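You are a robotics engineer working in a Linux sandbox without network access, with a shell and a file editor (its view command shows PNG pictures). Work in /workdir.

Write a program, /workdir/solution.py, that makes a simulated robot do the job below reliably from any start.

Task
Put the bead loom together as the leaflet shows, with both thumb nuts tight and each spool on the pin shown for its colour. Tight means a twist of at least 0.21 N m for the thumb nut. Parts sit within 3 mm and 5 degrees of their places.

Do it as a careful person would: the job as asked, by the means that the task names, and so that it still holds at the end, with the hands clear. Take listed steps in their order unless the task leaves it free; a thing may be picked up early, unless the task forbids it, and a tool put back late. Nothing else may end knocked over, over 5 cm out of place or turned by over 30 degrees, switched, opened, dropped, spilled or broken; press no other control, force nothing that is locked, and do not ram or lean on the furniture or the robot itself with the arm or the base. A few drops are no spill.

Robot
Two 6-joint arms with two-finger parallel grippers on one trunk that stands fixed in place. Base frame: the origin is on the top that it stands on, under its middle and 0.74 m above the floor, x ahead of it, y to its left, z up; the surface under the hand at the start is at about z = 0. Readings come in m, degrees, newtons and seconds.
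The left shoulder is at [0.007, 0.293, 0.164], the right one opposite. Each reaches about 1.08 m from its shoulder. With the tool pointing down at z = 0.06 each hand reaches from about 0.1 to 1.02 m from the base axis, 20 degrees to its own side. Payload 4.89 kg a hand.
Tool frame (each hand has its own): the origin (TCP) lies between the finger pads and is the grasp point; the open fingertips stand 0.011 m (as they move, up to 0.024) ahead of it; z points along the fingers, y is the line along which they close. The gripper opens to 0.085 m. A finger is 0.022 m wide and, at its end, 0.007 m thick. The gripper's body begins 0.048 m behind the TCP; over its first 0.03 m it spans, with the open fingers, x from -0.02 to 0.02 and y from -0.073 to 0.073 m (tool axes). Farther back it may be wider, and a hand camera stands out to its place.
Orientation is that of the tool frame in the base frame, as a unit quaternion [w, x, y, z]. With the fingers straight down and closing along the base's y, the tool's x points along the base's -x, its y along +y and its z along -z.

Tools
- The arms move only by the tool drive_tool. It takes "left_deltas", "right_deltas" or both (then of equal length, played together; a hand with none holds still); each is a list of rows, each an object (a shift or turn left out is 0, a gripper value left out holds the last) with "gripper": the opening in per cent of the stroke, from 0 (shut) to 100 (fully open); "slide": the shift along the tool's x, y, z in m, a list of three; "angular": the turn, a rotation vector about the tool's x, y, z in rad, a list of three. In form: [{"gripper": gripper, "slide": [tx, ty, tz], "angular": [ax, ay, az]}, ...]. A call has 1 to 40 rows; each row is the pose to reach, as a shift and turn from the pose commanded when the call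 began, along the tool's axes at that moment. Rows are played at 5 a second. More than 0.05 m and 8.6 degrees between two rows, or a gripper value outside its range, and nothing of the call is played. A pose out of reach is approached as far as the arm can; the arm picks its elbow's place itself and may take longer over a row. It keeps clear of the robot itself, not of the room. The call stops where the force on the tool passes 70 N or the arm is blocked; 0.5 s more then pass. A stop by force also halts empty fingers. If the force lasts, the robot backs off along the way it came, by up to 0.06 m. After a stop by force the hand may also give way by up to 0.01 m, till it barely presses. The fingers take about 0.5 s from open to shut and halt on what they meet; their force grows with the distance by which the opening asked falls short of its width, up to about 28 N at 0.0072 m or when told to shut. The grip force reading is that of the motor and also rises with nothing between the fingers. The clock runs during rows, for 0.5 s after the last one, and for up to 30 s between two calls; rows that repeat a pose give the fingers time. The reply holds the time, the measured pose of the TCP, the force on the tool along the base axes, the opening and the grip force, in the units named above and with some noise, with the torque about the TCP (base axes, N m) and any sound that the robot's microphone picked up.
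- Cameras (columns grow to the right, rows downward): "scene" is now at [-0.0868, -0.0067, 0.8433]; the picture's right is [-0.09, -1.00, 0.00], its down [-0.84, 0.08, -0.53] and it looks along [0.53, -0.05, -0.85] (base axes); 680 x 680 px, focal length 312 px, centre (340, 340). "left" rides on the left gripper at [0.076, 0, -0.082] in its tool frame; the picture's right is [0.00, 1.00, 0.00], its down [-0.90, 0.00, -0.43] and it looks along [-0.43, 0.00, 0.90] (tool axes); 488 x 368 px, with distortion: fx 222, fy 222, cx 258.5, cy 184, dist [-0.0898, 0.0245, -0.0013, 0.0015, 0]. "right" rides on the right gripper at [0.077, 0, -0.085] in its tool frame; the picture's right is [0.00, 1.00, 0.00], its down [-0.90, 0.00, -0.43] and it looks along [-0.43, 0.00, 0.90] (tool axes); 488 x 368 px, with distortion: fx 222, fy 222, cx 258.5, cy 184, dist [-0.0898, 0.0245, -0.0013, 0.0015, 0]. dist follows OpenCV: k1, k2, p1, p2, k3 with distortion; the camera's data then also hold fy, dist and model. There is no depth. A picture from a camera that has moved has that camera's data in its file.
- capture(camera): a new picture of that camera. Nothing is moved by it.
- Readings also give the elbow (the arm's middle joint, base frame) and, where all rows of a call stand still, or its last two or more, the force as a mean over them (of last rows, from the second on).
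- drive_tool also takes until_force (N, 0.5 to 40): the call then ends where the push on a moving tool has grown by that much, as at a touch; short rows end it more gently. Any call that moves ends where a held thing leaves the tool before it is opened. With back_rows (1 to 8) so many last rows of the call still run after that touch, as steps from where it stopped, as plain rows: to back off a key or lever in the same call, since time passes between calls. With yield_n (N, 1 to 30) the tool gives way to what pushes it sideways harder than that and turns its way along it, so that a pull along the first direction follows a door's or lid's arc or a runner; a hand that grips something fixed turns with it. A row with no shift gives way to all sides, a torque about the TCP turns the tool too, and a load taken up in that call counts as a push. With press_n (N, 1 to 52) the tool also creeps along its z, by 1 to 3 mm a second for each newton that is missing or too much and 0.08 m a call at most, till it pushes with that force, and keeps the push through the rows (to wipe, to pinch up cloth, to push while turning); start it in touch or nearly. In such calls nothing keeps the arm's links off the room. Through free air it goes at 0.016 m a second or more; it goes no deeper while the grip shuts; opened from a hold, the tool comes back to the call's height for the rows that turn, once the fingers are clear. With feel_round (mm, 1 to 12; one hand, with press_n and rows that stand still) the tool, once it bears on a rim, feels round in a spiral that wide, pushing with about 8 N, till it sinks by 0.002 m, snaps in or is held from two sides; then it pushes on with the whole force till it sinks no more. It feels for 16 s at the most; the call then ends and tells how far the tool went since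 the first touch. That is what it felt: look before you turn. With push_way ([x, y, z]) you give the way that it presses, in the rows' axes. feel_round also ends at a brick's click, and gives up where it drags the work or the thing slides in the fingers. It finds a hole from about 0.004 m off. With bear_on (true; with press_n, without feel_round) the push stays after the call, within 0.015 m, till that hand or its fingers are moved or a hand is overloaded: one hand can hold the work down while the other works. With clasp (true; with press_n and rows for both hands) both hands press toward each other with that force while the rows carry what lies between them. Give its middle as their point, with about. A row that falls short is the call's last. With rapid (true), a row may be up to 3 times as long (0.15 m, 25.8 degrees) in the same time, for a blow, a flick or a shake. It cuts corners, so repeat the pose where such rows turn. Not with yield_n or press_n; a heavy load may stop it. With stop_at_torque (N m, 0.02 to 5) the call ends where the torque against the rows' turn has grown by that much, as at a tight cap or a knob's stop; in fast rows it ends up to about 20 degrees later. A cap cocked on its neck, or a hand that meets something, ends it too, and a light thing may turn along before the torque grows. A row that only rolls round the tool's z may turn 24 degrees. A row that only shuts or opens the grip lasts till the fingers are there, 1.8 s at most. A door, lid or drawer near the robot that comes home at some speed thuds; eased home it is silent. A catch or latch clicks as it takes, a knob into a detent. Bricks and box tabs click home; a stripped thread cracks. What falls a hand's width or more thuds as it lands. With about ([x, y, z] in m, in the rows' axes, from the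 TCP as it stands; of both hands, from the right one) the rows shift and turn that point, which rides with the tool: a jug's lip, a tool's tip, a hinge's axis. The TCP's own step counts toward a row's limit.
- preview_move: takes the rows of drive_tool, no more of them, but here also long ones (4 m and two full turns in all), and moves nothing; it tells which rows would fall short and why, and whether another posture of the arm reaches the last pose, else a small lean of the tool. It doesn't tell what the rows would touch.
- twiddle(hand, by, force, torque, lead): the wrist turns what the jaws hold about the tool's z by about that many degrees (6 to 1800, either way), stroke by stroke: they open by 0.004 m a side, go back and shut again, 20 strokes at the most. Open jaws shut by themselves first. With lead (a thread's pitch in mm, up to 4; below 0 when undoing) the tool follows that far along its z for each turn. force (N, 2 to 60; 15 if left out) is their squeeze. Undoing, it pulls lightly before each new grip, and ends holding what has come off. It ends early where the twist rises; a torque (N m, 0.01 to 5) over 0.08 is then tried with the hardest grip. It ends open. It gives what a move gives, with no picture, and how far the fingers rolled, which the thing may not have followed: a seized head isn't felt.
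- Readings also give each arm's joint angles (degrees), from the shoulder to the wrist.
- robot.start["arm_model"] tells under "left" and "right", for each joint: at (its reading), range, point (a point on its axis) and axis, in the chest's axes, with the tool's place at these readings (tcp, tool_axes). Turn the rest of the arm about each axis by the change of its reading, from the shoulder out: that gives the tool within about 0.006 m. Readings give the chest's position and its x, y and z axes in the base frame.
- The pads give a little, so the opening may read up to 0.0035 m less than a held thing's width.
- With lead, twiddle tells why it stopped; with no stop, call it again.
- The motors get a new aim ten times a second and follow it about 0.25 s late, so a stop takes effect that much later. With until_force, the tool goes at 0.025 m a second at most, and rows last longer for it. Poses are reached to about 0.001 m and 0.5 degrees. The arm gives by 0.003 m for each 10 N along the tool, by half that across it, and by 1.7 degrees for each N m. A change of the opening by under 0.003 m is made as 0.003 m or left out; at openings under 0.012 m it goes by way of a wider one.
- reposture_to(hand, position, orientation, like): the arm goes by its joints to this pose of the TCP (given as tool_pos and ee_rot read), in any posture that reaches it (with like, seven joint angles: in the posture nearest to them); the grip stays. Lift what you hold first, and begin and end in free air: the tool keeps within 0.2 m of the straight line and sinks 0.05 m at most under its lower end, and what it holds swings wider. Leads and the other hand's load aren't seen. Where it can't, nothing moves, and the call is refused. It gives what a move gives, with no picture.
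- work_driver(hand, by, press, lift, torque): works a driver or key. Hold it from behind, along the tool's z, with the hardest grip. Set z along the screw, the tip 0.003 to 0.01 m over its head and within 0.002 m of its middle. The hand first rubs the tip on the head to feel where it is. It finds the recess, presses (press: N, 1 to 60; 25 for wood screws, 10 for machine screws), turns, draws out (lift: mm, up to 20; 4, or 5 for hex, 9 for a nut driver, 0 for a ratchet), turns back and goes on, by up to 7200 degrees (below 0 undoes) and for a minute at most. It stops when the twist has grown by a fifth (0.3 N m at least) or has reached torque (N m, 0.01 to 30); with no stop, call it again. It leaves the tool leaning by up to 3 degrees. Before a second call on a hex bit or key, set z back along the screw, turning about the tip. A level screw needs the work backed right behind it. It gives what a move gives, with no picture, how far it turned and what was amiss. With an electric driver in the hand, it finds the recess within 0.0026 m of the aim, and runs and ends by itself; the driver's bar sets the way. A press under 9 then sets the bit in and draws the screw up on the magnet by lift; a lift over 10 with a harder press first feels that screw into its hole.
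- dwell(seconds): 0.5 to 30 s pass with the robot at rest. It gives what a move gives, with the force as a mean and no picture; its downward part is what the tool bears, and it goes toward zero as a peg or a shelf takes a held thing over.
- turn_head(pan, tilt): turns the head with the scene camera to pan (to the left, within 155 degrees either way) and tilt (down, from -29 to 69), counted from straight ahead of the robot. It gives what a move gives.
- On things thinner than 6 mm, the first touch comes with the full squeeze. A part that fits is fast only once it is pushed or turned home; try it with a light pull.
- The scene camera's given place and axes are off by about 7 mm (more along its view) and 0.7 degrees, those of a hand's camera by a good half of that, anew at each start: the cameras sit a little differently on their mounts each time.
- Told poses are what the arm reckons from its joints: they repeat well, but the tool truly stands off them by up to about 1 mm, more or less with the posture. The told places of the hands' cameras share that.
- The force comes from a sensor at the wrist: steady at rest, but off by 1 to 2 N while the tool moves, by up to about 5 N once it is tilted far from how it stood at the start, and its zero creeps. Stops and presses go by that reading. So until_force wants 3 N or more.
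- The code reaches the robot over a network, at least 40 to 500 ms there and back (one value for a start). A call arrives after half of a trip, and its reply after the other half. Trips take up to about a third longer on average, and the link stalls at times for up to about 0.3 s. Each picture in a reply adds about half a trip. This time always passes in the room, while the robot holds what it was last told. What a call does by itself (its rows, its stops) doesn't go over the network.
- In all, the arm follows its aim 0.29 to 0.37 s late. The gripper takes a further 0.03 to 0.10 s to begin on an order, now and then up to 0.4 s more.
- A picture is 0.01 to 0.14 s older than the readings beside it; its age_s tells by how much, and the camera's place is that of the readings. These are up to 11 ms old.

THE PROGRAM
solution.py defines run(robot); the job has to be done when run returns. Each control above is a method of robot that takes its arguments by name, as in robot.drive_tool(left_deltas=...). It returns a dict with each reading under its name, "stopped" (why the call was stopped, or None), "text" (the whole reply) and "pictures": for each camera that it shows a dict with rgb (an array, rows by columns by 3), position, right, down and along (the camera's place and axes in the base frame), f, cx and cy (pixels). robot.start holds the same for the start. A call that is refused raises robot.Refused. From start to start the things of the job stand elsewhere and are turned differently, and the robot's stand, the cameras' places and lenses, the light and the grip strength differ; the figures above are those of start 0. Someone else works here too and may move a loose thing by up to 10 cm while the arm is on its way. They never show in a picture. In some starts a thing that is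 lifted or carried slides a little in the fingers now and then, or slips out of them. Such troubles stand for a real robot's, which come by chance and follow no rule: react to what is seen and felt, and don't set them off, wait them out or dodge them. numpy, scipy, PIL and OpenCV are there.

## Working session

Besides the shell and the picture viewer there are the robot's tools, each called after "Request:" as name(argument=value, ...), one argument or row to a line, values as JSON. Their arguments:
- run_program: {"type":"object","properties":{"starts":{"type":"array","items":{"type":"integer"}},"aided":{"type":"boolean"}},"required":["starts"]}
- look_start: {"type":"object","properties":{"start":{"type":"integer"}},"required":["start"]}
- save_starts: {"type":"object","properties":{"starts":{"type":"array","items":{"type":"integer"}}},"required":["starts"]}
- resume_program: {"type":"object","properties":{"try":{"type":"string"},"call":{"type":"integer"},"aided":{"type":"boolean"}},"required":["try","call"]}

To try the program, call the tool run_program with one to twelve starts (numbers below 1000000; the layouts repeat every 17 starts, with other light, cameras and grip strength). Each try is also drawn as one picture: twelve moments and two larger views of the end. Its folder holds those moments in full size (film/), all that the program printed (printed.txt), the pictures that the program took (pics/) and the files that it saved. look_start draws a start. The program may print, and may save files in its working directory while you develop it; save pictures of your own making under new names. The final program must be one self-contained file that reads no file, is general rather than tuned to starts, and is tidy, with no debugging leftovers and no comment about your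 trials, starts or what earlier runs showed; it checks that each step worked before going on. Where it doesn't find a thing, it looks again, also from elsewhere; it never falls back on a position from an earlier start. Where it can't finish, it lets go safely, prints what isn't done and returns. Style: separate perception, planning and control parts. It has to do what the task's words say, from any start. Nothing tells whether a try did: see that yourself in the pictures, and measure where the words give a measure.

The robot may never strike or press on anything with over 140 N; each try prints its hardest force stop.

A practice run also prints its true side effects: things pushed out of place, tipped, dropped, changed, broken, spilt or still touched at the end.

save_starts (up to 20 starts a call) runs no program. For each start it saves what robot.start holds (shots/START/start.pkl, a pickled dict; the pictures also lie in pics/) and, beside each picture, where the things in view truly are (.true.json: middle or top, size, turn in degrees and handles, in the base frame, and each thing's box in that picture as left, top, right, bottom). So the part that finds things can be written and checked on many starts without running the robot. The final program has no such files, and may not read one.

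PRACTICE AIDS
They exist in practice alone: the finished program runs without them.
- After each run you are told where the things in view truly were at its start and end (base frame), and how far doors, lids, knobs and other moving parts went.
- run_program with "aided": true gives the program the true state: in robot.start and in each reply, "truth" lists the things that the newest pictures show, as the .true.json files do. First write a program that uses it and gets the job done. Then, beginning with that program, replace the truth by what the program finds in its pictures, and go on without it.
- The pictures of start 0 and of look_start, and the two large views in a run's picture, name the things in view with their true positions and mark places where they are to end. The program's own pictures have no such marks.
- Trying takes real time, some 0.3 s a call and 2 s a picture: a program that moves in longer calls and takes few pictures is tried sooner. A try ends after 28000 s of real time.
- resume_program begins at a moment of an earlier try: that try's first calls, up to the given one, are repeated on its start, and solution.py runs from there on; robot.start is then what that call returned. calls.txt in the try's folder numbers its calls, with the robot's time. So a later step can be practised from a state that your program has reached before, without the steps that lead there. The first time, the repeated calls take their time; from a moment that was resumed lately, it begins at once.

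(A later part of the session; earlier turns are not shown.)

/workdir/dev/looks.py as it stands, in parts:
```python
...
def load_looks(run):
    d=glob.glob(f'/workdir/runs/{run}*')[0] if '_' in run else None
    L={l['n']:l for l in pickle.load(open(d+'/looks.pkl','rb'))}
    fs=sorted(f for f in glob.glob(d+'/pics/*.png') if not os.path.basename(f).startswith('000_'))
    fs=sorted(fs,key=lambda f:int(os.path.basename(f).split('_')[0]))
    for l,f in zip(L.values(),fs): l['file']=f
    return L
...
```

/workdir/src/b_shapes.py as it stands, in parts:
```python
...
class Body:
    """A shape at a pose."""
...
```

View /tmp/a.png

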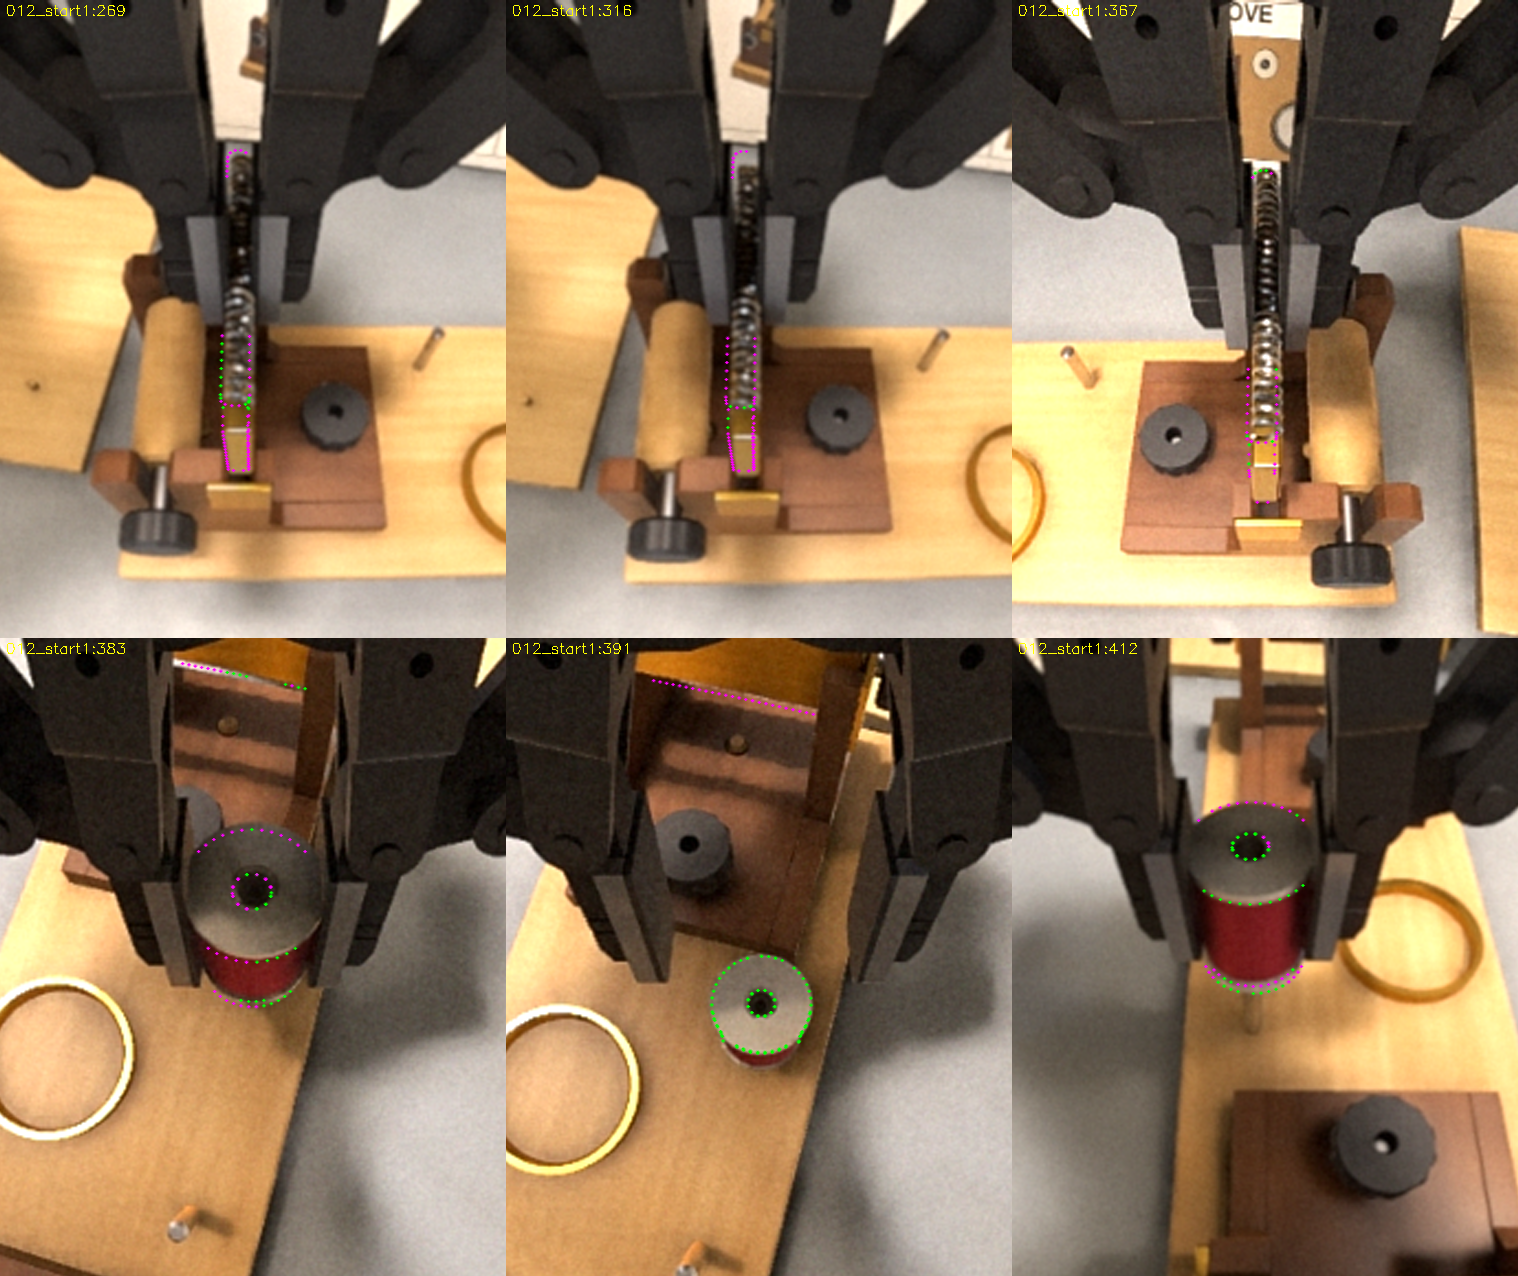

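```bash
cd /workdir; cat > dev/slides.py <<'E'
exec(open('/workdir/dev/looks.py').read())
NAMES=dict(frame='end frame', nut='thumb nut', roller='warp roller', comb='spring comb', red='thread spool', blue='thread spool', dish='bead dish')
for run in sys.argv[1:]:
    L=load_looks(run); prev=None; out=[]
    for n,l in L.items():
        if l['load'] and l['truth']:
            b=Body(l['load'][0],l['tool']@l['load'][1]); ts=[t for t in l['truth'] if t['name']==NAMES[b.kind]]
            if ts and not(prev and prev['load']):
                t=min(ts,key=lambda t:np.linalg.norm(t['centre']-b.middle)); d=(t['centre']-b.middle)@l['tool'][:3,:3]*1000
                out.append('%d %s[%.1f %.1f %.1f]t%d'%(n,b.kind,*d,t['tilt']))
        prev=l
    print(run,'; '.join(out))
E
python3 dev/slides.py 011_start1 012_start1 012_start5 012_start0; for s in 5 0; do grep -e '##' -e MISHAP runs/012_start$s/trace.txt | grep -v -e recover | tr -s ' ' | tr '\n' ';' | sed 's/## //g'| cut -c1-2600; echo; done
```

```text
011_start1 49 frame[0.2 0.4 6.9]t0; 80 frame[0.5 0.4 5.5]t1; 97 nut[-0.0 -0.5 -0.5]t1
012_start1 49 frame[0.3 -0.4 0.7]t0; 69 frame[0.2 0.6 1.1]t0; 91 nut[-0.2 -0.1 -0.4]t0; 162 nut[0.4 0.1 -0.8]t5; 235 roller[1.2 -0.6 -0.8]t8; 253 roller[1.2 0.2 -0.7]t6; 269 comb[2.3 0.6 0.6]t0; 316 comb[1.3 0.3 4.0]t0; 344 comb[1.8 0.4 -1.8]t3; 367 comb[0.7 0.5 0.5]t1; 383 red[-0.5 -0.4 -0.0]t0; 412 red[-0.0 -0.5 2.4]t1; 459 blue[0.7 -0.3 -0.1]t0; 477 red[1.1 -0.5 2.1]t1; 496 dish[0.5 -0.1 0.5]t0
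012_start5 49 frame[-0.2 -1.0 1.2]t1; 67 frame[0.5 -0.9 0.1]t0; 85 nut[-0.8 -0.1 -0.3]t0; 213 nut[0.5 -0.7 0.6]t0; 278 roller[1.4 0.8 -0.9]t5; 296 roller[-0.7 0.6 -0.2]t9; 312 comb[0.8 -0.3 0.4]t0; 359 comb[0.7 0.4 1.3]t0; 406 comb[1.6 0.4 -1.2]t1; 424 comb[1.4 0.4 -1.7]t8; 471 comb[3.4 0.7 0.0]t2; 518 comb[2.3 0.9 -1.6]t1; 537 red[-0.1 0.2 0.6]t0; 555 blue[0.3 0.5 -0.4]t0; 573 dish[0.6 -0.3 -0.3]t0
012_start0 49 frame[0.1 -0.5 0.0]t0; 69 frame[-0.3 0.3 0.7]t0; 87 nut[-0.3 0.5 -0.6]t0; 159 nut[0.3 0.1 0.7]t0; 235 roller[0.4 -0.3 -0.8]t6; 253 roller[0.5 -0.4 -0.2]t24; 269 comb[0.6 0.4 -0.7]t2; 319 comb[1.1 -0.4 0.1]t0
 2 4 survey; 39 56 fill right end frame; 55 121 fill left end frame; 75 162 fill left thumb nut; 91 195 spin_down;118 277 tighten;200 559 fill right thumb nut;202 563 MISHAP the left arm was stopped: fell short;202 563 fill right thumb nut;219 597 spin_down;254 709 tighten;268 748 fill right roller;284 782 fill left roller;302 820 fill left comb;332 895 MISHAP the left comb does not go in;332 895 lay_aside;349 926 fill left comb;379 1009 MISHAP the left comb does not go in;379 1009 lay_aside;396 1039 fill left comb;412 1078 fill right comb;444 1189 MISHAP the right comb does not go in;444 1189 lay_aside;461 1220 fill right comb;491 1332 MISHAP the right comb does not go in;491 1332 lay_aside;508 1363 fill right comb;526 1408 fill red spool;543 1452 fill blue spool;561 1492 fill bead dish;578 1528 inspect;587 1544 stand_clear;

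 2 3 survey; 39 42 fill right end frame; 57 105 fill left end frame; 77 139 fill left thumb nut; 94 167 spin_down;133 272 tighten;147 306 fill right thumb nut;165 332 spin_down;200 431 tighten;214 464 fill right roller;216 468 MISHAP the right arm was stopped: fell short;225 479 fill right roller;241 512 fill left roller;259 548 fill left comb;274 575 MISHAP the comb did not stay as it was set down;283 587 fill left comb;288 598 MISHAP the comb is not where it was;297 610 fill right comb;300 616 MISHAP the comb is not where it was;309 627 fill right comb;327 667 fill left comb;327 667 survey;364 708 survey;401 764 survey;438 819 MISHAP no loose part for the left comb is to be seen;438 819 fill left comb;438 819 survey;475 877 survey;512 933 survey;549 988 MISHAP no loose part for the left comb is to be seen;549 988 fill left comb;549 988 survey;586 1046 survey;623 1102 survey;660 1157 MISHAP no loose part for the left comb is to be seen;660 1157 fill left comb;660 1157 survey;697 1215 survey;734 1271 survey;771 1327 MISHAP no loose part for the left comb is to be seen;771 1327 fill left comb;771 1327 survey;808 1384 survey;845 1438 survey;882 1491 MISHAP no loose part for the left comb is to be seen;882 1491 fill left comb;882 1491 survey;919 1546 survey;956 1601 survey;993 1656 MISHAP no loose part for the left comb is to be seen;993 1656 fill left comb;993 1656 survey;1030 1713 survey;1067 1766 survey;1104 1820 MISHAP no loose part for the left comb is to be seen;1104 1820 fill left comb;1104 1820 survey;1141 1876 survey;1178 1930 survey;1215 1983 MISHAP no loose part for the left comb is to be seen;1215 1983 fill left comb;1215 1983 survey;1252 2039 survey;1289 2093 survey;1326 2147 MISHAP no loose part for the left comb is to be seen;1326 2147 stand_clear;
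```

```bash
cd /workdir; ls; wc -l src/*.py dev/*; ls runs | tail -20
```

```text
dev
pics
runs
shots
solution.py
src
start0
    96 src/a_head.py
   348 src/b_shapes.py
   233 src/c_vision.py
   387 src/d_search.py
   274 src/e_plan.py
   154 src/f_control.py
   347 src/g_job.py
     1 dev/all8.sh
    41 dev/base.py
     3 dev/build.sh
     0 dev/cal1.pkl
    13 dev/cal1.py
     1 dev/cal1r.pkl
    64 dev/data.py
    23 dev/exp1.py
    54 dev/exp2.py
    20 dev/exp3.py
    23 dev/exp4.py
    44 dev/exp5.py
    19 dev/expcommon.py
   355 dev/gt.pkl
     2 dev/last.sh
    36 dev/lib.py
    22 dev/looks.py
    15 dev/meas1.py
    17 dev/meas2.py
    13 dev/meas3.py
     7 dev/mos.py
     9 dev/see.py
    12 dev/slides.py
    26 dev/t16.py
    28 dev/t8.py
     3 dev/tr.sh
   107 dev/trace.py
  2797 total
009_start10
009_start11
009_start14
009_start16
009_start2
009_start3
009_start5
009_start6
009_start8
009_start9
010_start0
010_start1
010_start5
010_start8
011_start0
011_start1
011_start5
012_start0
012_start1
012_start5
```

```bash
cd /workdir; cat src/a_head.py src/b_shapes.py
```

```text
"""Puts the bead loom together with two arms, guided by the hand cameras and by touch.

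The file has five parts: geometry, shapes of the parts, perception, planning, control; the job is at the end.
Lengths are in metres, angles in degrees, and poses are 4 x 4 matrices in the base frame.
"""
import contextlib
import functools
import itertools
from collections import namedtuple

import cv2
import numpy as np
from scipy.linalg import block_diag
from scipy.spatial.transform import Rotation

MM = 0.001
X, Y, Z = np.eye(3)
SIDES = ("left", "right")


# ======================================================================================================
# Geometry
# ======================================================================================================

def unit(v):
    return v / np.maximum(np.linalg.norm(v, axis=-1, keepdims=True), 1e-12)


def shift(x=0.0, y=0.0, z=0.0):
    pose = np.eye(4)
    pose[:3, 3] = x, y, z
    return pose


def turn(axis, degrees):
    pose = np.eye(4)
    pose[:3, :3] = cv2.Rodrigues(np.radians(degrees) * np.asarray(axis, float))[0]
    return pose


def inverse(pose):
    out = np.eye(4)
    out[:3, :3] = pose[:3, :3].T
    out[:3, 3] = -pose[:3, :3].T @ pose[:3, 3]
    return out


def carry(pose, points):
    return np.asarray(points, float) @ pose[:3, :3].T + pose[:3, 3]


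def nudged(pose, step):
    """The pose shifted by step[:3] and turned by the rotation vector step[3:], both in its own axes."""
    change = shift(*step[:3])
    change[:3, :3] = cv2.Rodrigues(np.asarray(step[3:], float))[0]
    return pose @ change


def difference(start, end):
    """The step that nudges start into end."""
    change = inverse(start) @ end
    return np.r_[change[:3, 3], Rotation.from_matrix(change[:3, :3]).as_rotvec()]


def raised(pose, height):
    return shift(0, 0, height) @ pose


def withdrawn(pose, length):
    """The tool pose moved back along its fingers."""
    return pose @ shift(0, 0, -length)


def distance(a, b):
    return float(np.linalg.norm(a[:3, 3] - b[:3, 3]))


def angle_between(a, b):
    return float(np.degrees(np.arccos(np.clip(unit(a) @ unit(b), -1, 1))))


def heading(v):
    return float(np.degrees(np.arctan2(v[1], v[0])))


def wrap(degrees):
    return (degrees + 180.0) % 360.0 - 180.0


def flat_pose(x, y, z, yaw=0.0):
    return shift(x, y, z) @ turn(Z, yaw)


def hand_pose(point, yaw=0.0, pitch=0.0, roll=0.0):
    """Tool pose with the fingers down. At yaw 0 the camera is on the robot's side; pitch swings the tips away from it."""
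    return shift(*point) @ turn(Z, yaw) @ turn(Y, 180.0 - pitch) @ turn(X, roll)


# ======================================================================================================
# Shapes of the parts, in millimetres, each in its own frame
# ======================================================================================================

# Brightness, yellowness and redness of each material in even light, and how much they scatter.
LOOKS = {"table": ((2.55, 0.05, 0.05), (0.06, 0.035, 0.04)), "pine": ((2.59, 0.39, 0.33), (0.08, 0.09, 0.13)),
         "walnut": ((2.22, 0.40, 0.68), (0.16, 0.09, 0.09)), "brass": ((2.27, 1.05, 0.68), (0.13, 0.28, 0.13)),
         "black": ((2.15, 0.08, 0.14), (0.14, 0.07, 0.08)), "steel": ((2.42, 0.18, 0.22), (0.15, 0.13, 0.12)),
         "cream": ((2.76, 0.11, 0.09), (0.07, 0.07, 0.09)), "china": ((2.61, 0.13, 0.16), (0.13, 0.05, 0.06)),
         "red": ((2.12, 0.12, 1.55), (0.13, 0.12, 0.27)), "blue": ((2.14, -0.27, -0.22), (0.16, 0.16, 0.2)),
         "bore": ((2.20, 0.23, 0.24), (0.2, 0.08, 0.09)), "paper": ((2.72, 0.12, 0.12), (0.2, 0.1, 0.1)),
         "spring": ((2.40, 0.30, 0.30), (0.13, 0.14, 0.1)),
         "rim": ((2.70, 0.13, 0.14), (0.1, 0.06, 0.07)), "glaze": ((2.50, 0.28, 0.26), (0.15, 0.15, 0.14)),
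         "robot": ((1.90, 0.07, 0.10), (0.3, 0.1, 0.1))}
GLOSSY_LOOKS = {**LOOKS, "walnut": ((2.47, 0.22, 0.46), (0.1, 0.06, 0.08))}
MATERIALS = list(LOOKS)
TINTS, GLOSSY_TINTS = (np.array([look[0] for look in looks.values()], np.float32) for looks in (LOOKS, GLOSSY_LOOKS))
AXES = {"z": np.eye(3), "y": np.array([X, Z, Y]), "x": np.array([Y, Z, X])}


class Shape:
    """A union of convex solids, with points on its edges and on its round sides."""

    def __init__(self, spacing=2.5):
        self.spacing = spacing
        self.planes, self.materials, self.corners = [], [], []
        self.edge_points, self.edge_tangents = np.zeros((0, 3)), np.zeros((0, 3))
        self.round_sides = np.zeros((0, 7))

    def _solid(self, outline, low, high, axis, material):
        outline = np.asarray(outline, float)
        along = np.roll(outline, -1, 0) - outline
        normals = unit(along[:, ::-1] * (1, -1))
        normals *= np.sign(np.sum(normals * (outline - outline.mean(0)), 1))[:, None]
        planes = np.r_[np.c_[normals, 0 * normals[:, 0], np.sum(normals * outline, 1)], [[0, 0, -1, -low], [0, 0, 1, high]]]
        self.planes.append(np.c_[planes[:, :3] @ AXES[axis], planes[:, 3] * MM])
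        self.materials.append(MATERIALS.index(material))
        corners = np.array([[u, v, w] for w in (low, high) for u, v in outline]) @ AXES[axis]
        self.corners.append(corners * MM)
        return corners

    def _edge(self, points, tangents):
        self.edge_points = np.r_[self.edge_points, points * MM]
        self.edge_tangents = np.r_[self.edge_tangents, np.broadcast_to(unit(tangents), points.shape)]

    def _stations(self, length):
        count = max(1, round(length / self.spacing))
        return (np.arange(count)[:, None] + 0.5) / count

    def prism(self, outline, low, high, material, axis="z", edges=True):
        corners = self._solid(outline, low, high, axis, material)
        n = len(outline)
        for i in range(n if edges else 0):
            for a, b in ((i, (i + 1) % n), (n + i, n + (i + 1) % n), (i, n + i)):
                along = corners[b] - corners[a]
                self._edge(corners[a] + self._stations(np.linalg.norm(along)) * along, along)
        return self

    def box(self, xs, ys, zs, material, edges=True):
        outline = [(xs[0], ys[0]), (xs[1], ys[0]), (xs[1], ys[1]), (xs[0], ys[1])]
        return self.prism(outline, min(zs), max(zs), material, edges=edges)

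    def _rims(self, centre, radius, low, high, axis):
        angles = 2 * np.pi * self._stations(max(2 * np.pi * radius, 12 * self.spacing))[:, 0]
        for level in (low, high):
            points = np.c_[centre[0] + radius * np.cos(angles), centre[1] + radius * np.sin(angles), level + 0 * angles]
            self._edge(points @ AXES[axis], np.c_[-np.sin(angles), np.cos(angles), 0 * angles] @ AXES[axis])
        for station in self._stations(high - low)[:, 0]:
            middle = np.array([*centre, low + station * (high - low)]) @ AXES[axis]
            self.round_sides = np.r_[self.round_sides, [np.r_[middle * MM, AXES[axis][2], radius * MM]]]

    def cylinder(self, centre, radius, low, high, material, axis="z", edges=True):
        count = 8 if radius < 6 else 20
        angles = 2 * np.pi * np.arange(count) / count
        self._solid(np.c_[np.cos(angles), np.sin(angles)] * radius + centre, low, high, axis, material)
        if edges:
            self._rims(centre, radius, low, high, axis)
        return self

    def tube(self, centre, inner, outer, low, high, material, edges=True):
        angles = 2 * np.pi * np.arange(21) / 20
        ways = np.c_[np.cos(angles), np.sin(angles)]
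        for a, b in zip(ways, ways[1:]):
            self._solid(np.array([inner * a, outer * a, outer * b, inner * b]) + centre, low, high, "z", material)
        for radius in (outer, inner) if edges else ():
            self._rims(centre, radius, low, high, "z")
        return self

    def skin(self):
        return np.concatenate([self.edge_points, *self.corners])

    def bounds(self):
        return np.array([self.skin.min(0), self.skin.max(0)])

    def faces(self):
        """The planes of all solids, each with those of its bounding box, and where each solid's planes begin."""
        groups = [np.r_[planes, np.c_[np.eye(3), corners.max(0)], -np.c_[np.eye(3), corners.min(0)]]
                  for planes, corners in zip(self.planes, self.corners)]
        return np.concatenate(groups), np.cumsum([0] + [len(group) for group in groups[:-1]])

    def gap(self, points, limit, radii=0.0):
        """How far, at least, points or balls stay from the shape; limit if they are farther."""
        radii = np.broadcast_to(radii, len(points))
        near = np.max(np.maximum(self.bounds[0] - points, points - self.bounds[1]), 1) - radii < limit
        if not near.any():
            return limit
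        planes, firsts = self.faces
        outside = np.maximum.reduceat(planes[:, :3] @ points[near].T - planes[:, 3:], firsts)
        return min(limit, float(np.min(outside - radii[near])))


BED_TOP, BOARD_TOP, PLATE_TOP, CHEEK_TOP = 18, 9, 10, 70.4
STUD_X, STUD_TOP, THREAD, DOWEL_X, DOWEL_TOP, FRAME_X = 85, 37, 6, 140, 28, 115
PIN_X, PIN_Y, PIN_TOP, RING_Y, RING_TOP = 38, 36, 48, -24.5, 24
ROLLER_SLOT_X, ROLLER_SLOT_FLOOR, COMB_SLOT_X, COMB_SLOT_FLOOR = 32, 46, 7, 54


def bed_shape():
    shape = Shape(4).box((-171.8, 171.8), (-59.8, 59.8), (0.7, BED_TOP), "pine")
    for end in (-1, 1):
        shape.cylinder((end * STUD_X, 0), 3, BED_TOP, STUD_TOP - 1.5, "steel", edges=False)
        shape.cylinder((end * DOWEL_X, 0), 3.75, BED_TOP, DOWEL_TOP, "pine", edges=False)
        shape.cylinder((end * PIN_X, PIN_Y), 2.5, BED_TOP, PIN_TOP - 1, "steel", edges=False)
    return shape.tube((0, RING_Y), 25, 28, BED_TOP, RING_TOP, "brass", edges=False)


def board_shape():
    return Shape(5).box((-120, 120), (-110, 110), (0, BOARD_TOP), "pine")


def frame_shape():
    """The cheeks are at the +x end."""
    shape = Shape().box((-50, 50), (-42, 42), (0.8, PLATE_TOP), "walnut")
    for side in (-1, 1):
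        low, high = sorted((32 * side, 42 * side))
        for outline in ([(-9, 10), (-2, 10), (-2, 17)], [(-2, 10), (50, 10), (50, 46.5), (-2, 46.5)],
                        [(-2, 46.5), (27.3, 46.5), (27.3, 54.5), (-2, 54.5)],
                        [(-2, 54.5), (3.7, 54.5), (3.7, 68.4), (2.5, CHEEK_TOP), (-2, CHEEK_TOP)],
                        [(10.3, 54.5), (27.3, 54.5), (27.3, 68.4), (26, CHEEK_TOP), (12, CHEEK_TOP), (10.3, 68.4)],
                        [(36.8, 46.5), (50, 46.5), (50, 66.3), (46, CHEEK_TOP), (38, CHEEK_TOP), (36.8, 68.4)]):
            shape.prism(outline, low, high, "walnut", "y")
        shape.box((-2, 16.5), (42 * side, 44 * side), (47, CHEEK_TOP), "brass")
    return shape


def nut_shape():
    return Shape(2).cylinder((0, 0), 13.6, 6, 16, "black").cylinder((0, 0), 9.8, 0, 6, "black")


def roller_shape():
    """The axle runs along y through the origin."""
    shape = Shape(2).cylinder((0, 0), 11, -30.5, 30.5, "pine", "y")
    for low, high in ((-47, -30.5), (30.5, 47)):
        shape.cylinder((0, 0), 4, low, high, "steel", "y")
    for low, high in ((-57, -47), (47, 57)):
        shape.cylinder((0, 0), 11.5, low, high, "black", "y")
    return shape


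def comb_shape():
    shape = Shape(2).box((-2.5, 2.5), (-41.5, 41.5), (0, 26), "brass")
    return shape.cylinder((0, 28.5), 2.9, -36, 36, "spring", "y")


def spool_shape(colour):
    """The bore runs along z through the origin."""
    shape = Shape(2).cylinder((0, 0), 12.9, -16, 16, colour)
    for end in (-1, 1):
        shape.cylinder((0, 0), 13.8, *sorted((16 * end, 18 * end)), "cream")
        shape.cylinder((0, 0), 3.8, *sorted((18 * end, 18.05 * end)), "bore")
    return shape


def dish_shape():
    shape = Shape().tube((0, 0), 21.2, 23.9, 19.6, 20, "rim").cylinder((0, 0), 23.9, 0, 0.4, "rim")
    shape.tube((0, 0), 21.3, 22.5, 0.4, 19.6, "china", edges=False).tube((0, 0), 22.5, 23.8, 0.4, 19.6, "glaze", edges=False)
    return shape.cylinder((0, 0), 21.5, 0.4, 3, "china", edges=False)


def leaflet_shape():
    """The origin is the middle of the front foot; the printed face looks towards -x and leans back by 30 degrees."""
    return Shape(8).prism([(0, 6.5), (4, 0), (193, 0), (149.5, 265)], -210, 210, "paper", "y")


def tip_reach(opening):
    """How far the fingertips stand ahead of the tool's origin."""
    sine = (opening / 2 - 0.0057) / 0.0575
    return 0.011 + 0.0575 * (np.sqrt(1 - sine ** 2) - 0.765)


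@functools.lru_cache(maxsize=None)
def hand_shape(opening):
    """The gripper and its camera in the tool frame, for an opening in whole millimetres."""
    half, tip = opening / 2, tip_reach(opening * MM) / MM
    swing = (42.6 - half) / 42.6
    shape = Shape(4)
    for side in (-1, 1):
        for width, outline in (
                (11, [(half, tip), (half + 7, tip), (half + 7, tip - 38), (half, tip - 38)]),
                (8, [(half + 7, tip - 4), (half + 12, tip - 7), (half + 27, tip - 45), (half + 7, tip - 45)]),
                (19.5, [(half + 1, tip - 41), (half + 13, tip - 40), (half + 16, tip - 48), (20, -85), (6, -80)]),
                (13.5, [(half + 10, tip - 44), (half + 29, tip - 45), (half + 33, tip - 50),
                        (73 - 7 * swing, -88 + 14 * swing), (28, -92)])):
            shape.prism([(side * y, z) for y, z in outline], -width, width, "robot", "x")
    shape.spacing = 8
    shape.cylinder((0, 0), 40, -200, -66, "robot").box((-55, -35), (-15, 15), (-130, -90), "robot")
    return shape.box((35, 102), (-16, 16), (-125, -92), "robot")


def shoulder_shape():
    """An arm's base; its shoulder stands out along +y."""
    return Shape(50).cylinder((0, 0), 78, 0, 230, "robot").cylinder((0, 164), 68, 0, 210, "robot", "y")


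SHAPES = {"bed": bed_shape(), "board": board_shape(), "frame": frame_shape(), "nut": nut_shape(),
          "roller": roller_shape(), "comb": comb_shape(), "red": spool_shape("red"), "blue": spool_shape("blue"),
          "dish": dish_shape(), "leaflet": leaflet_shape(), "shoulder": shoulder_shape(),
          "ring": Shape().tube((0, RING_Y), 25, 28, BED_TOP, RING_TOP, "brass"),
          "rails": Shape(4).box((-7, 7), (-24, 24), (0, 8), "pine")}


class Body:
    """A shape at a pose."""

    def __init__(self, kind, pose, shape=None):
        self.kind, self.pose, self.shape = kind, pose, shape or SHAPES[kind]

    @property
    def middle(self):
        return carry(self.pose, self.shape.bounds.mean(0))

    @property
    def radius(self):
        return np.linalg.norm(self.shape.bounds[1] - self.shape.bounds[0]) / 2

    @property
    def bottom(self):
        return carry(self.pose, self.shape.skin)[:, 2].min()

    def moved(self, pose):
        return Body(self.kind, pose, self.shape)

    def gap(self, other, limit):
        """How far, at least, two bodies stay apart; limit if they are farther."""
        if np.linalg.norm(self.middle - other.middle) > self.radius + other.radius + limit:
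            return limit
        relative = inverse(self.pose) @ other.pose
        limit = self.shape.gap(carry(relative, other.shape.skin), limit)
        return other.shape.gap(carry(inverse(relative), self.shape.skin), limit)


def joined(bodies):
    """Several bodies as one, in the frame of the first."""
    shape = Shape()
    for body in bodies:
        pose, own = inverse(bodies[0].pose) @ body.pose, body.shape
        turned, sides = pose[:3, :3].T, own.round_sides
        shape.planes += [np.c_[p[:, :3] @ turned, p[:, 3] + p[:, :3] @ turned @ pose[:3, 3]] for p in own.planes]
        shape.materials += own.materials
        shape.corners += [carry(pose, corners) for corners in own.corners]
        shape.edge_points = np.r_[shape.edge_points, carry(pose, own.edge_points)]
        shape.edge_tangents = np.r_[shape.edge_tangents, own.edge_tangents @ turned]
        shape.round_sides = np.r_[shape.round_sides, np.c_[carry(pose, sides[:, :3]), sides[:, 3:6] @ turned, sides[:, 6]]]
    return Body(bodies[0].kind, bodies[0].pose, shape)


def hand_at(pose, opening):
    return Body("hand", pose, hand_shape(round(opening / MM)))


def spins(axis, step):
    return [turn(axis, angle) for angle in range(0, 360, step)]


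def rest(up, yaw_span, doubt):
    """A way to lie: the turn that brings a direction of the part upward, the yaws that differ, and how unusual it is."""
    return Rest(turn(unit(np.cross(up, Z) + 1e-9 * X), angle_between(np.array(up, float), Z)), yaw_span, doubt)


Rest = namedtuple("Rest", "turn yaw_span doubt")
SPOOL_RESTS = [rest(Z, 0, 0), rest(X, 180, 0.05)]
RESTS = {"frame": [rest(Z, 360, 0)] + [rest(up, 360, 0.1) for up in (X, Y, -Y, -Z)],
         "nut": [rest(Z, 0, 0), rest(-Z, 0, 0.05)] + [rest((1, 0, up), 360, 0.1) for up in (1.5, 0.5, 0, -0.5)],
         "roller": [rest(Z, 360, 0)], "comb": [rest(Z, 180, 0), rest(X, 360, 0.1)],
         "red": SPOOL_RESTS, "blue": SPOOL_RESTS, "dish": [rest(Z, 0, 0), rest(-Z, 0, 0.1), rest(X, 360, 0.1)]}
SPOOL_SYMMETRIES = [spin @ flip for spin in spins(Z, 15) for flip in spins(X, 180)]
SYMMETRIES = {"frame": spins(Z, 360), "comb": spins(Z, 180), "nut": spins(Z, 15), "dish": spins(Z, 15),
              "roller": [spin @ flip for spin in spins(Y, 15) for flip in spins(Z, 180)],
              "red": SPOOL_SYMMETRIES, "blue": SPOOL_SYMMETRIES}


def misalignment(body, pose):
    """By what angle a part misses a pose, leaving aside the turns under which it looks the same."""
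    axes = {"frame": [X, Z], "comb": [X, Z], "roller": [Y]}.get(body.kind, [Z])
    changes = inverse(body.pose) @ pose @ np.array(SYMMETRIES[body.kind])
    cosine = np.min([axis @ changes[:, :3, :3] @ axis for axis in axes], 0).max()
    return float(np.degrees(np.arccos(min(cosine, 1))))


# ======================================================================================================
# The loom as the leaflet shows it
# ======================================================================================================

class Seat:
    """The place of one part, on the part in another seat or on the table.

    Depth is how far the part goes in when it is set down, and thread how far it is screwed down after that.
    """

    def __init__(self, name, kind, host, place, depth=0, thread=0):
        self.name, self.kind, self.host, self.place = name, kind, host, place
        self.depth, self.thread = depth * MM, thread * MM
        self.part, self.done = None, False

    @property
    def pose(self):
        """Where the part is when it has been set down, or once it is done."""
        pose = self.host.part.pose @ self.place if self.host else self.place
        return raised(pose, 0 if self.done else self.thread)

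    def holds(self, part):
        off = part.middle - part.moved(self.pose).middle
        return np.hypot(*off[:2]) < 0.006 and abs(off[2]) < 0.003 + self.thread and misalignment(part, self.pose) < 4.5


def leaflet_steps(bed, spool_order):
    """The seats, grouped by the leaflet's steps."""
    def at(x, y, z, yaw=0):
        return flat_pose(x * MM, y * MM, z * MM, yaw)

    base = Seat("bed", "bed", None, bed.pose)
    base.part = bed
    frames = [Seat(f"{name} end frame", "frame", base, at(end * FRAME_X, 0, BED_TOP, 90 - 90 * end), STUD_TOP - BED_TOP)
              for end, name in ((-1, "left"), (1, "right"))]
    ends = list(zip(SIDES, frames))
    nuts = [Seat(f"{name} thumb nut", "nut", frame, at(STUD_X - FRAME_X, 0, PLATE_TOP), 3, THREAD) for name, frame in ends]
    rollers = [Seat(f"{name} roller", "roller", frame, at(ROLLER_SLOT_X, 0, ROLLER_SLOT_FLOOR + 4), CHEEK_TOP - ROLLER_SLOT_FLOOR)
               for name, frame in ends]
    combs = [Seat(f"{name} comb", "comb", frame, at(COMB_SLOT_X, 0, COMB_SLOT_FLOOR), CHEEK_TOP - COMB_SLOT_FLOOR)
             for name, frame in ends]
    spools = [Seat(f"{colour} spool", colour, base, at(end * PIN_X, PIN_Y, BED_TOP + 18), PIN_TOP - BED_TOP)
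              for colour, end in zip(spool_order, (-1, 1))]
    return [frames, nuts, rollers, combs, spools, [Seat("bead dish", "dish", base, at(0, RING_Y, BED_TOP), RING_TOP - BED_TOP)]]
```

```bash
cd /workdir; cat src/c_vision.py
```

```text
# ======================================================================================================
# Perception: cameras, and fitting shapes to the edges in their pictures
# ======================================================================================================

FAR, BLOWN_OUT = 50.0, 240
TO_TINT = np.array([[0.17, 0, 1.6], [0.17, 1, -1.6], [0.17, -1, 0]], np.float32)


class Mount:
    """How a camera truly sits, as a correction to its told pose."""

    def __init__(self):
        self.correction = np.eye(4)


class View:
    """One picture and the camera that took it."""

    def __init__(self, picture, mount, blockers=()):
        self.image = np.asarray(picture["rgb"], np.float32)
        self.told = shift(*picture["position"])
        u, _, vt = np.linalg.svd(np.array([picture["right"], picture["down"], picture["along"]], float).T)
        self.told[:3, :3] = u @ vt
        self.focal = np.array([picture["f"], picture.get("fy", picture["f"])], float)
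        self.centre = np.array([picture["cx"], picture["cy"]], float) - 0.5
        self.lens = np.array(picture.get("dist", np.zeros(5)), float)
        self.mount, self.blockers = mount, list(blockers)

    @property
    def pose(self):
        return self.told @ self.mount.correction

    def pixels_of(self, seen):
        """Pixels of points that are given in the camera's own axes."""
        depth = np.maximum(seen[..., 2], 1e-3)
        x, y = seen[..., 0] / depth, seen[..., 1] / depth
        k1, k2, p1, p2, k3 = self.lens
        r2 = np.minimum(x * x + y * y, 9.0)
        gain = 1 + r2 * (k1 + r2 * (k2 + r2 * k3))
        bent = np.stack([x * gain + 2 * p1 * x * y + p2 * (r2 + 2 * x * x),
                         y * gain + p1 * (r2 + 2 * y * y) + 2 * p2 * x * y], -1)
        return bent * self.focal + self.centre

    def project(self, points):
        return self.pixels_of(carry(inverse(self.pose), points))

    def rays(self, pixels):
        matrix = np.array([[self.focal[0], 0, self.centre[0]], [0, self.focal[1], self.centre[1]], [0, 0, 1]])
        plain = cv2.undistortPoints(np.asarray(pixels, float).reshape(-1, 1, 2), matrix, self.lens)[:, 0]
        return unit(np.c_[plain, np.ones(len(plain))]) @ self.pose[:3, :3].T

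    def contains(self, pixels, margin=3):
        height, width = self.image.shape[:2]
        return np.all((pixels >= margin) & (pixels < np.array([width, height]) - margin - 1), -1)


def sample(image, pixels):
    """The image's values at a two-dimensional array of pixels."""
    pixels = pixels.astype(np.float32)
    return cv2.remap(image, pixels[..., 0], pixels[..., 1], cv2.INTER_LINEAR, borderMode=cv2.BORDER_REPLICATE)


def logarithm(rgb):
    return np.log(np.maximum(np.asarray(rgb, np.float32), 0) + 12)


def tint(rgb):
    """Brightness, yellowness and redness; the last two hardly change in a shadow."""
    return logarithm(rgb) @ TO_TINT


def cast(origin, rays, bodies):
    """Where rays first meet a body or the table: range, material and index of the body (-1 for the table)."""
    reach = np.where(rays[:, 2] < -1e-3, -origin[2] / np.minimum(rays[:, 2], -1e-3), FAR)
    material, owner = np.zeros(len(rays), int), np.full(len(rays), -1)
    for index, body in enumerate(bodies):
        start, ways = carry(inverse(body.pose), origin), rays @ body.pose[:3, :3]
        middle = body.shape.bounds.mean(0)
        near = np.flatnonzero(np.sum((middle - start) ** 2) - (ways @ (middle - start)) ** 2 < body.radius ** 2)
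        if not len(near):
            continue
        planes = np.concatenate(body.shape.planes)
        firsts = np.cumsum([0] + [len(p) for p in body.shape.planes[:-1]])
        slope = (planes[:, :3] @ ways[near].T).astype(np.float32)
        slope[np.abs(slope) < 1e-7] = 1e-7
        crossing = (planes[:, 3] - planes[:, :3] @ start).astype(np.float32)[:, None] / slope
        enter = np.maximum.reduceat(np.where(slope < 0, crossing, -FAR), firsts)
        leave = np.minimum.reduceat(np.where(slope > 0, crossing, FAR), firsts)
        enter[(enter > leave) | (enter < 0)] = FAR
        solid, hit = enter.argmin(0), enter.min(0)
        closer = hit < reach[near]
        near = near[closer]
        reach[near], material[near], owner[near] = hit[closer], np.array(body.shape.materials)[solid[closer]], index
    return reach, material, owner


class Outline:
    """The points of a body at which a view should show a change of material, and the edges found near them."""

    def __init__(self, view, body, others):
        self.view, self.body = view, body
        eye = view.pose[:3, 3]
        points, tangents = self._candidates(carry(inverse(body.pose), eye))
        world = carry(body.pose, points)
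        pixels = view.project(world)
        along = view.project(world + 0.5 * MM * tangents @ body.pose[:3, :3].T) - pixels
        span = np.linalg.norm(world - eye, axis=1)
        keep = view.contains(pixels, 5) & (np.linalg.norm(along, axis=1) > 0.15 * MM * view.focal[0] / span)
        bodies = [body] + [b for b in others if b is not body] + view.blockers
        if keep.any():
            keep[keep] = cast(eye, unit(world[keep] - eye), bodies)[0] > span[keep] - 1.0 * MM
        self.points, self.normals = points[keep], unit(along[keep][:, ::-1] * (1, -1))
        self.sides = np.zeros((0, 2), int)
        if keep.any():
            self._choose(pixels[keep], bodies)
        self.found, self.quality = np.zeros((len(self.points), 2)), np.zeros(len(self.points))

    def _candidates(self, eye):
        shape = self.body.shape
        middles, axes, radii = shape.round_sides[:, :3], shape.round_sides[:, 3:6], shape.round_sides[:, 6:]
        toward = eye - middles
        toward -= axes * np.sum(toward * axes, 1, keepdims=True)
        cosine = np.minimum(radii / np.maximum(np.linalg.norm(toward, axis=1, keepdims=True), 1e-9), 1)
        ahead, aside = radii * cosine * unit(toward), radii * np.sqrt(1 - cosine ** 2) * np.cross(axes, unit(toward))
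        return (np.r_[shape.edge_points, middles + ahead + aside, middles + ahead - aside],
                np.r_[shape.edge_tangents, axes, axes])

    def _choose(self, pixels, bodies):
        offsets = np.array([-2.2, -0.7, 0.7, 2.2])
        rays = self.view.rays(pixels[:, None] + offsets[:, None] * self.normals[:, None])
        _, material, owner = (a.reshape(-1, 4) for a in cast(self.view.pose[:3, 3], rays, bodies))
        robot, glaze, rim = (np.any(material == MATERIALS.index(name), 1) for name in ("robot", "glaze", "rim"))
        keep = ((material[:, 0] == material[:, 1]) & (material[:, 2] == material[:, 3]) & (material[:, 1] != material[:, 2])
                & np.any(owner[:, 1:3] == 0, 1) & ~robot & (rim | ~glaze))
        self.points, self.normals, self.sides = self.points[keep], self.normals[keep], material[keep, 1:3]

    def _likeness(self, profile, tints):
        """From 0 to 1, how much the change at each step of the profiles is like that between the two materials."""
        contrast = tints[self.sides[:, 1]] - tints[self.sides[:, 0]]
        expected, size = (contrast @ np.linalg.inv(TO_TINT))[:, None], np.linalg.norm(contrast, axis=1)[:, None]
        seen = logarithm(profile[:, 6:]) - logarithm(profile[:, :-6])
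        change = np.where(profile[:, 6:] > BLOWN_OUT, np.maximum(seen, expected), seen)
        change = np.where(profile[:, :-6] > BLOWN_OUT, np.minimum(change, expected), change) @ TO_TINT
        agreement = np.einsum("nsc,nc->ns", change, contrast) / size
        strength = np.minimum(agreement / (0.35 * size + 0.05), np.linalg.norm(seen, axis=2) / 0.15)
        return np.clip(agreement / np.maximum(np.linalg.norm(change, axis=2), 1e-6), 0, 1) ** 2 * np.clip(strength, 0, 1)

    def search(self, reach):
        """Finds, within reach pixels of each point, the edge that best has the expected contrast."""
        if not len(self.points):
            return
        pixels = self.view.project(carry(self.body.pose, self.points))
        steps = np.arange(-2 * np.ceil(reach) - 4, 2 * np.ceil(reach) + 5) / 2
        line = pixels[:, None] + steps[:, None] * self.normals[:, None]
        sideways = (self.normals[:, ::-1] * (1, -1))[:, None]
        profile = sum(sample(self.view.image, line + k * sideways) for k in (-1, 0, 1)) / 3
        slope = np.linalg.norm(profile[:, 4:] + profile[:, 3:-1] - profile[:, 1:-3] - profile[:, :-4], axis=2)[:, 1:-1]
        quality = np.maximum(self._likeness(profile, TINTS), self._likeness(profile, GLOSSY_TINTS))[:, 1:-1]
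        before, at, after = slope[:, :-2], slope[:, 1:-1], slope[:, 2:]
        steps = steps[4:-4]
        quality *= (at >= before) & (at > after)
        best = np.argmax(quality * np.sqrt(at) * np.exp(-(steps / reach) ** 2), 1)
        pick = np.arange(len(best)), best
        fraction = (before[pick] - after[pick]) / np.minimum(2 * (before[pick] - 2 * at[pick] + after[pick]), -1e-6)
        self.found = pixels + (steps[best] + 0.5 * np.clip(fraction, -0.5, 0.5))[:, None] * self.normals
        self.quality = quality[pick]

    def misses(self):
        return np.sum((self.view.project(carry(self.body.pose, self.points)) - self.found) * self.normals, 1)

    def slopes(self):
        """How the misses change with a nudge of the body and with a nudge of the camera."""
        to_camera = inverse(self.view.pose) @ self.body.pose
        seen = carry(to_camera, self.points)
        here = self.view.pixels_of(seen)
        pull = np.stack([np.sum((self.view.pixels_of(seen + 1e-5 * e) - here) * self.normals, 1) for e in np.eye(3)], 1) / 1e-5
        own = pull @ to_camera[:3, :3]
        return np.c_[own, np.cross(self.points, own)], -np.c_[pull, np.cross(seen, pull)]


def spread(mm, degrees):
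    """How far a pose may be off, along and about three axes."""
    return np.r_[np.broadcast_to(mm, 3) * MM, np.radians(np.broadcast_to(degrees, 3))]


def loosened(body, widths, pivot=None):
    """A body with the weight of its present pose in a fit; widths is a spread in the axes of pivot, else of the base."""
    relative = inverse(shift(*body.middle) if pivot is None else pivot) @ body.pose
    rotation = relative[:3, :3]
    change = np.block([[rotation, np.cross(relative[:3, 3], rotation.T).T], [np.zeros((3, 3)), rotation]]) / widths[:, None]
    return body, change.T @ change


def fit(views, loose, others=(), mounts=(), reaches=(6, 4, 2.5, 1.5, 1.5)):
    """Moves loosened bodies and camera mounts till the bodies' outlines lie on the pictures' edges.

    Returns the outlines of the last round.
    """
    unknowns = [(body, "pose", body.pose, weight) for body, weight in loose]
    unknowns += [(mount, "correction", np.eye(4), np.diag(spread((4, 4, 8), 0.6) ** -2)) for mount in mounts]
    slot = {id(u[0]): np.arange(6 * i, 6 * i + 6) for i, u in enumerate(unknowns)}
    stiffness = block_diag(*(u[3] for u in unknowns))
    scene = [body for body, _ in loose] + [b for b in others if id(b) not in slot]
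    outlines = []
    for number, reach in enumerate(reaches):
        if number % 2 == 0:
            outlines = [o for o in (Outline(v, b, scene) for v in views for b, _ in loose) if len(o.points)]
        for outline in outlines:
            outline.search(reach)
        for _ in range(4):
            normal = stiffness.copy()
            gradient = stiffness @ np.concatenate([difference(prior, getattr(thing, name)) for thing, name, prior, _ in unknowns])
            for outline in outlines:
                misses, (slopes, by_camera) = outline.misses(), outline.slopes()
                weights = outline.quality / (1 + (misses / (0.4 * reach)) ** 2) ** 2
                columns = slot[id(outline.body)]
                if id(outline.view.mount) in slot:
                    slopes, columns = np.c_[slopes, by_camera], np.r_[columns, slot[id(outline.view.mount)]]
                normal[np.ix_(columns, columns)] += slopes.T @ (weights[:, None] * slopes)
                gradient[columns] += slopes.T @ (weights * misses)
            step = -np.linalg.solve(normal, gradient)
            for thing, name, _, _ in unknowns:
                setattr(thing, name, nudged(getattr(thing, name), step[slot[id(thing)]]))
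    return outlines


def support(outlines):
    """The share of the outline that lies on edges of the right contrast, and how many points were in sight."""
    scores = [np.minimum(1, 1.6 * o.quality) * (np.abs(o.misses()) < 1.3) for o in outlines]
    count = sum(map(len, scores))
    return (float(np.concatenate(scores).mean()) if count else 0.0), count
```

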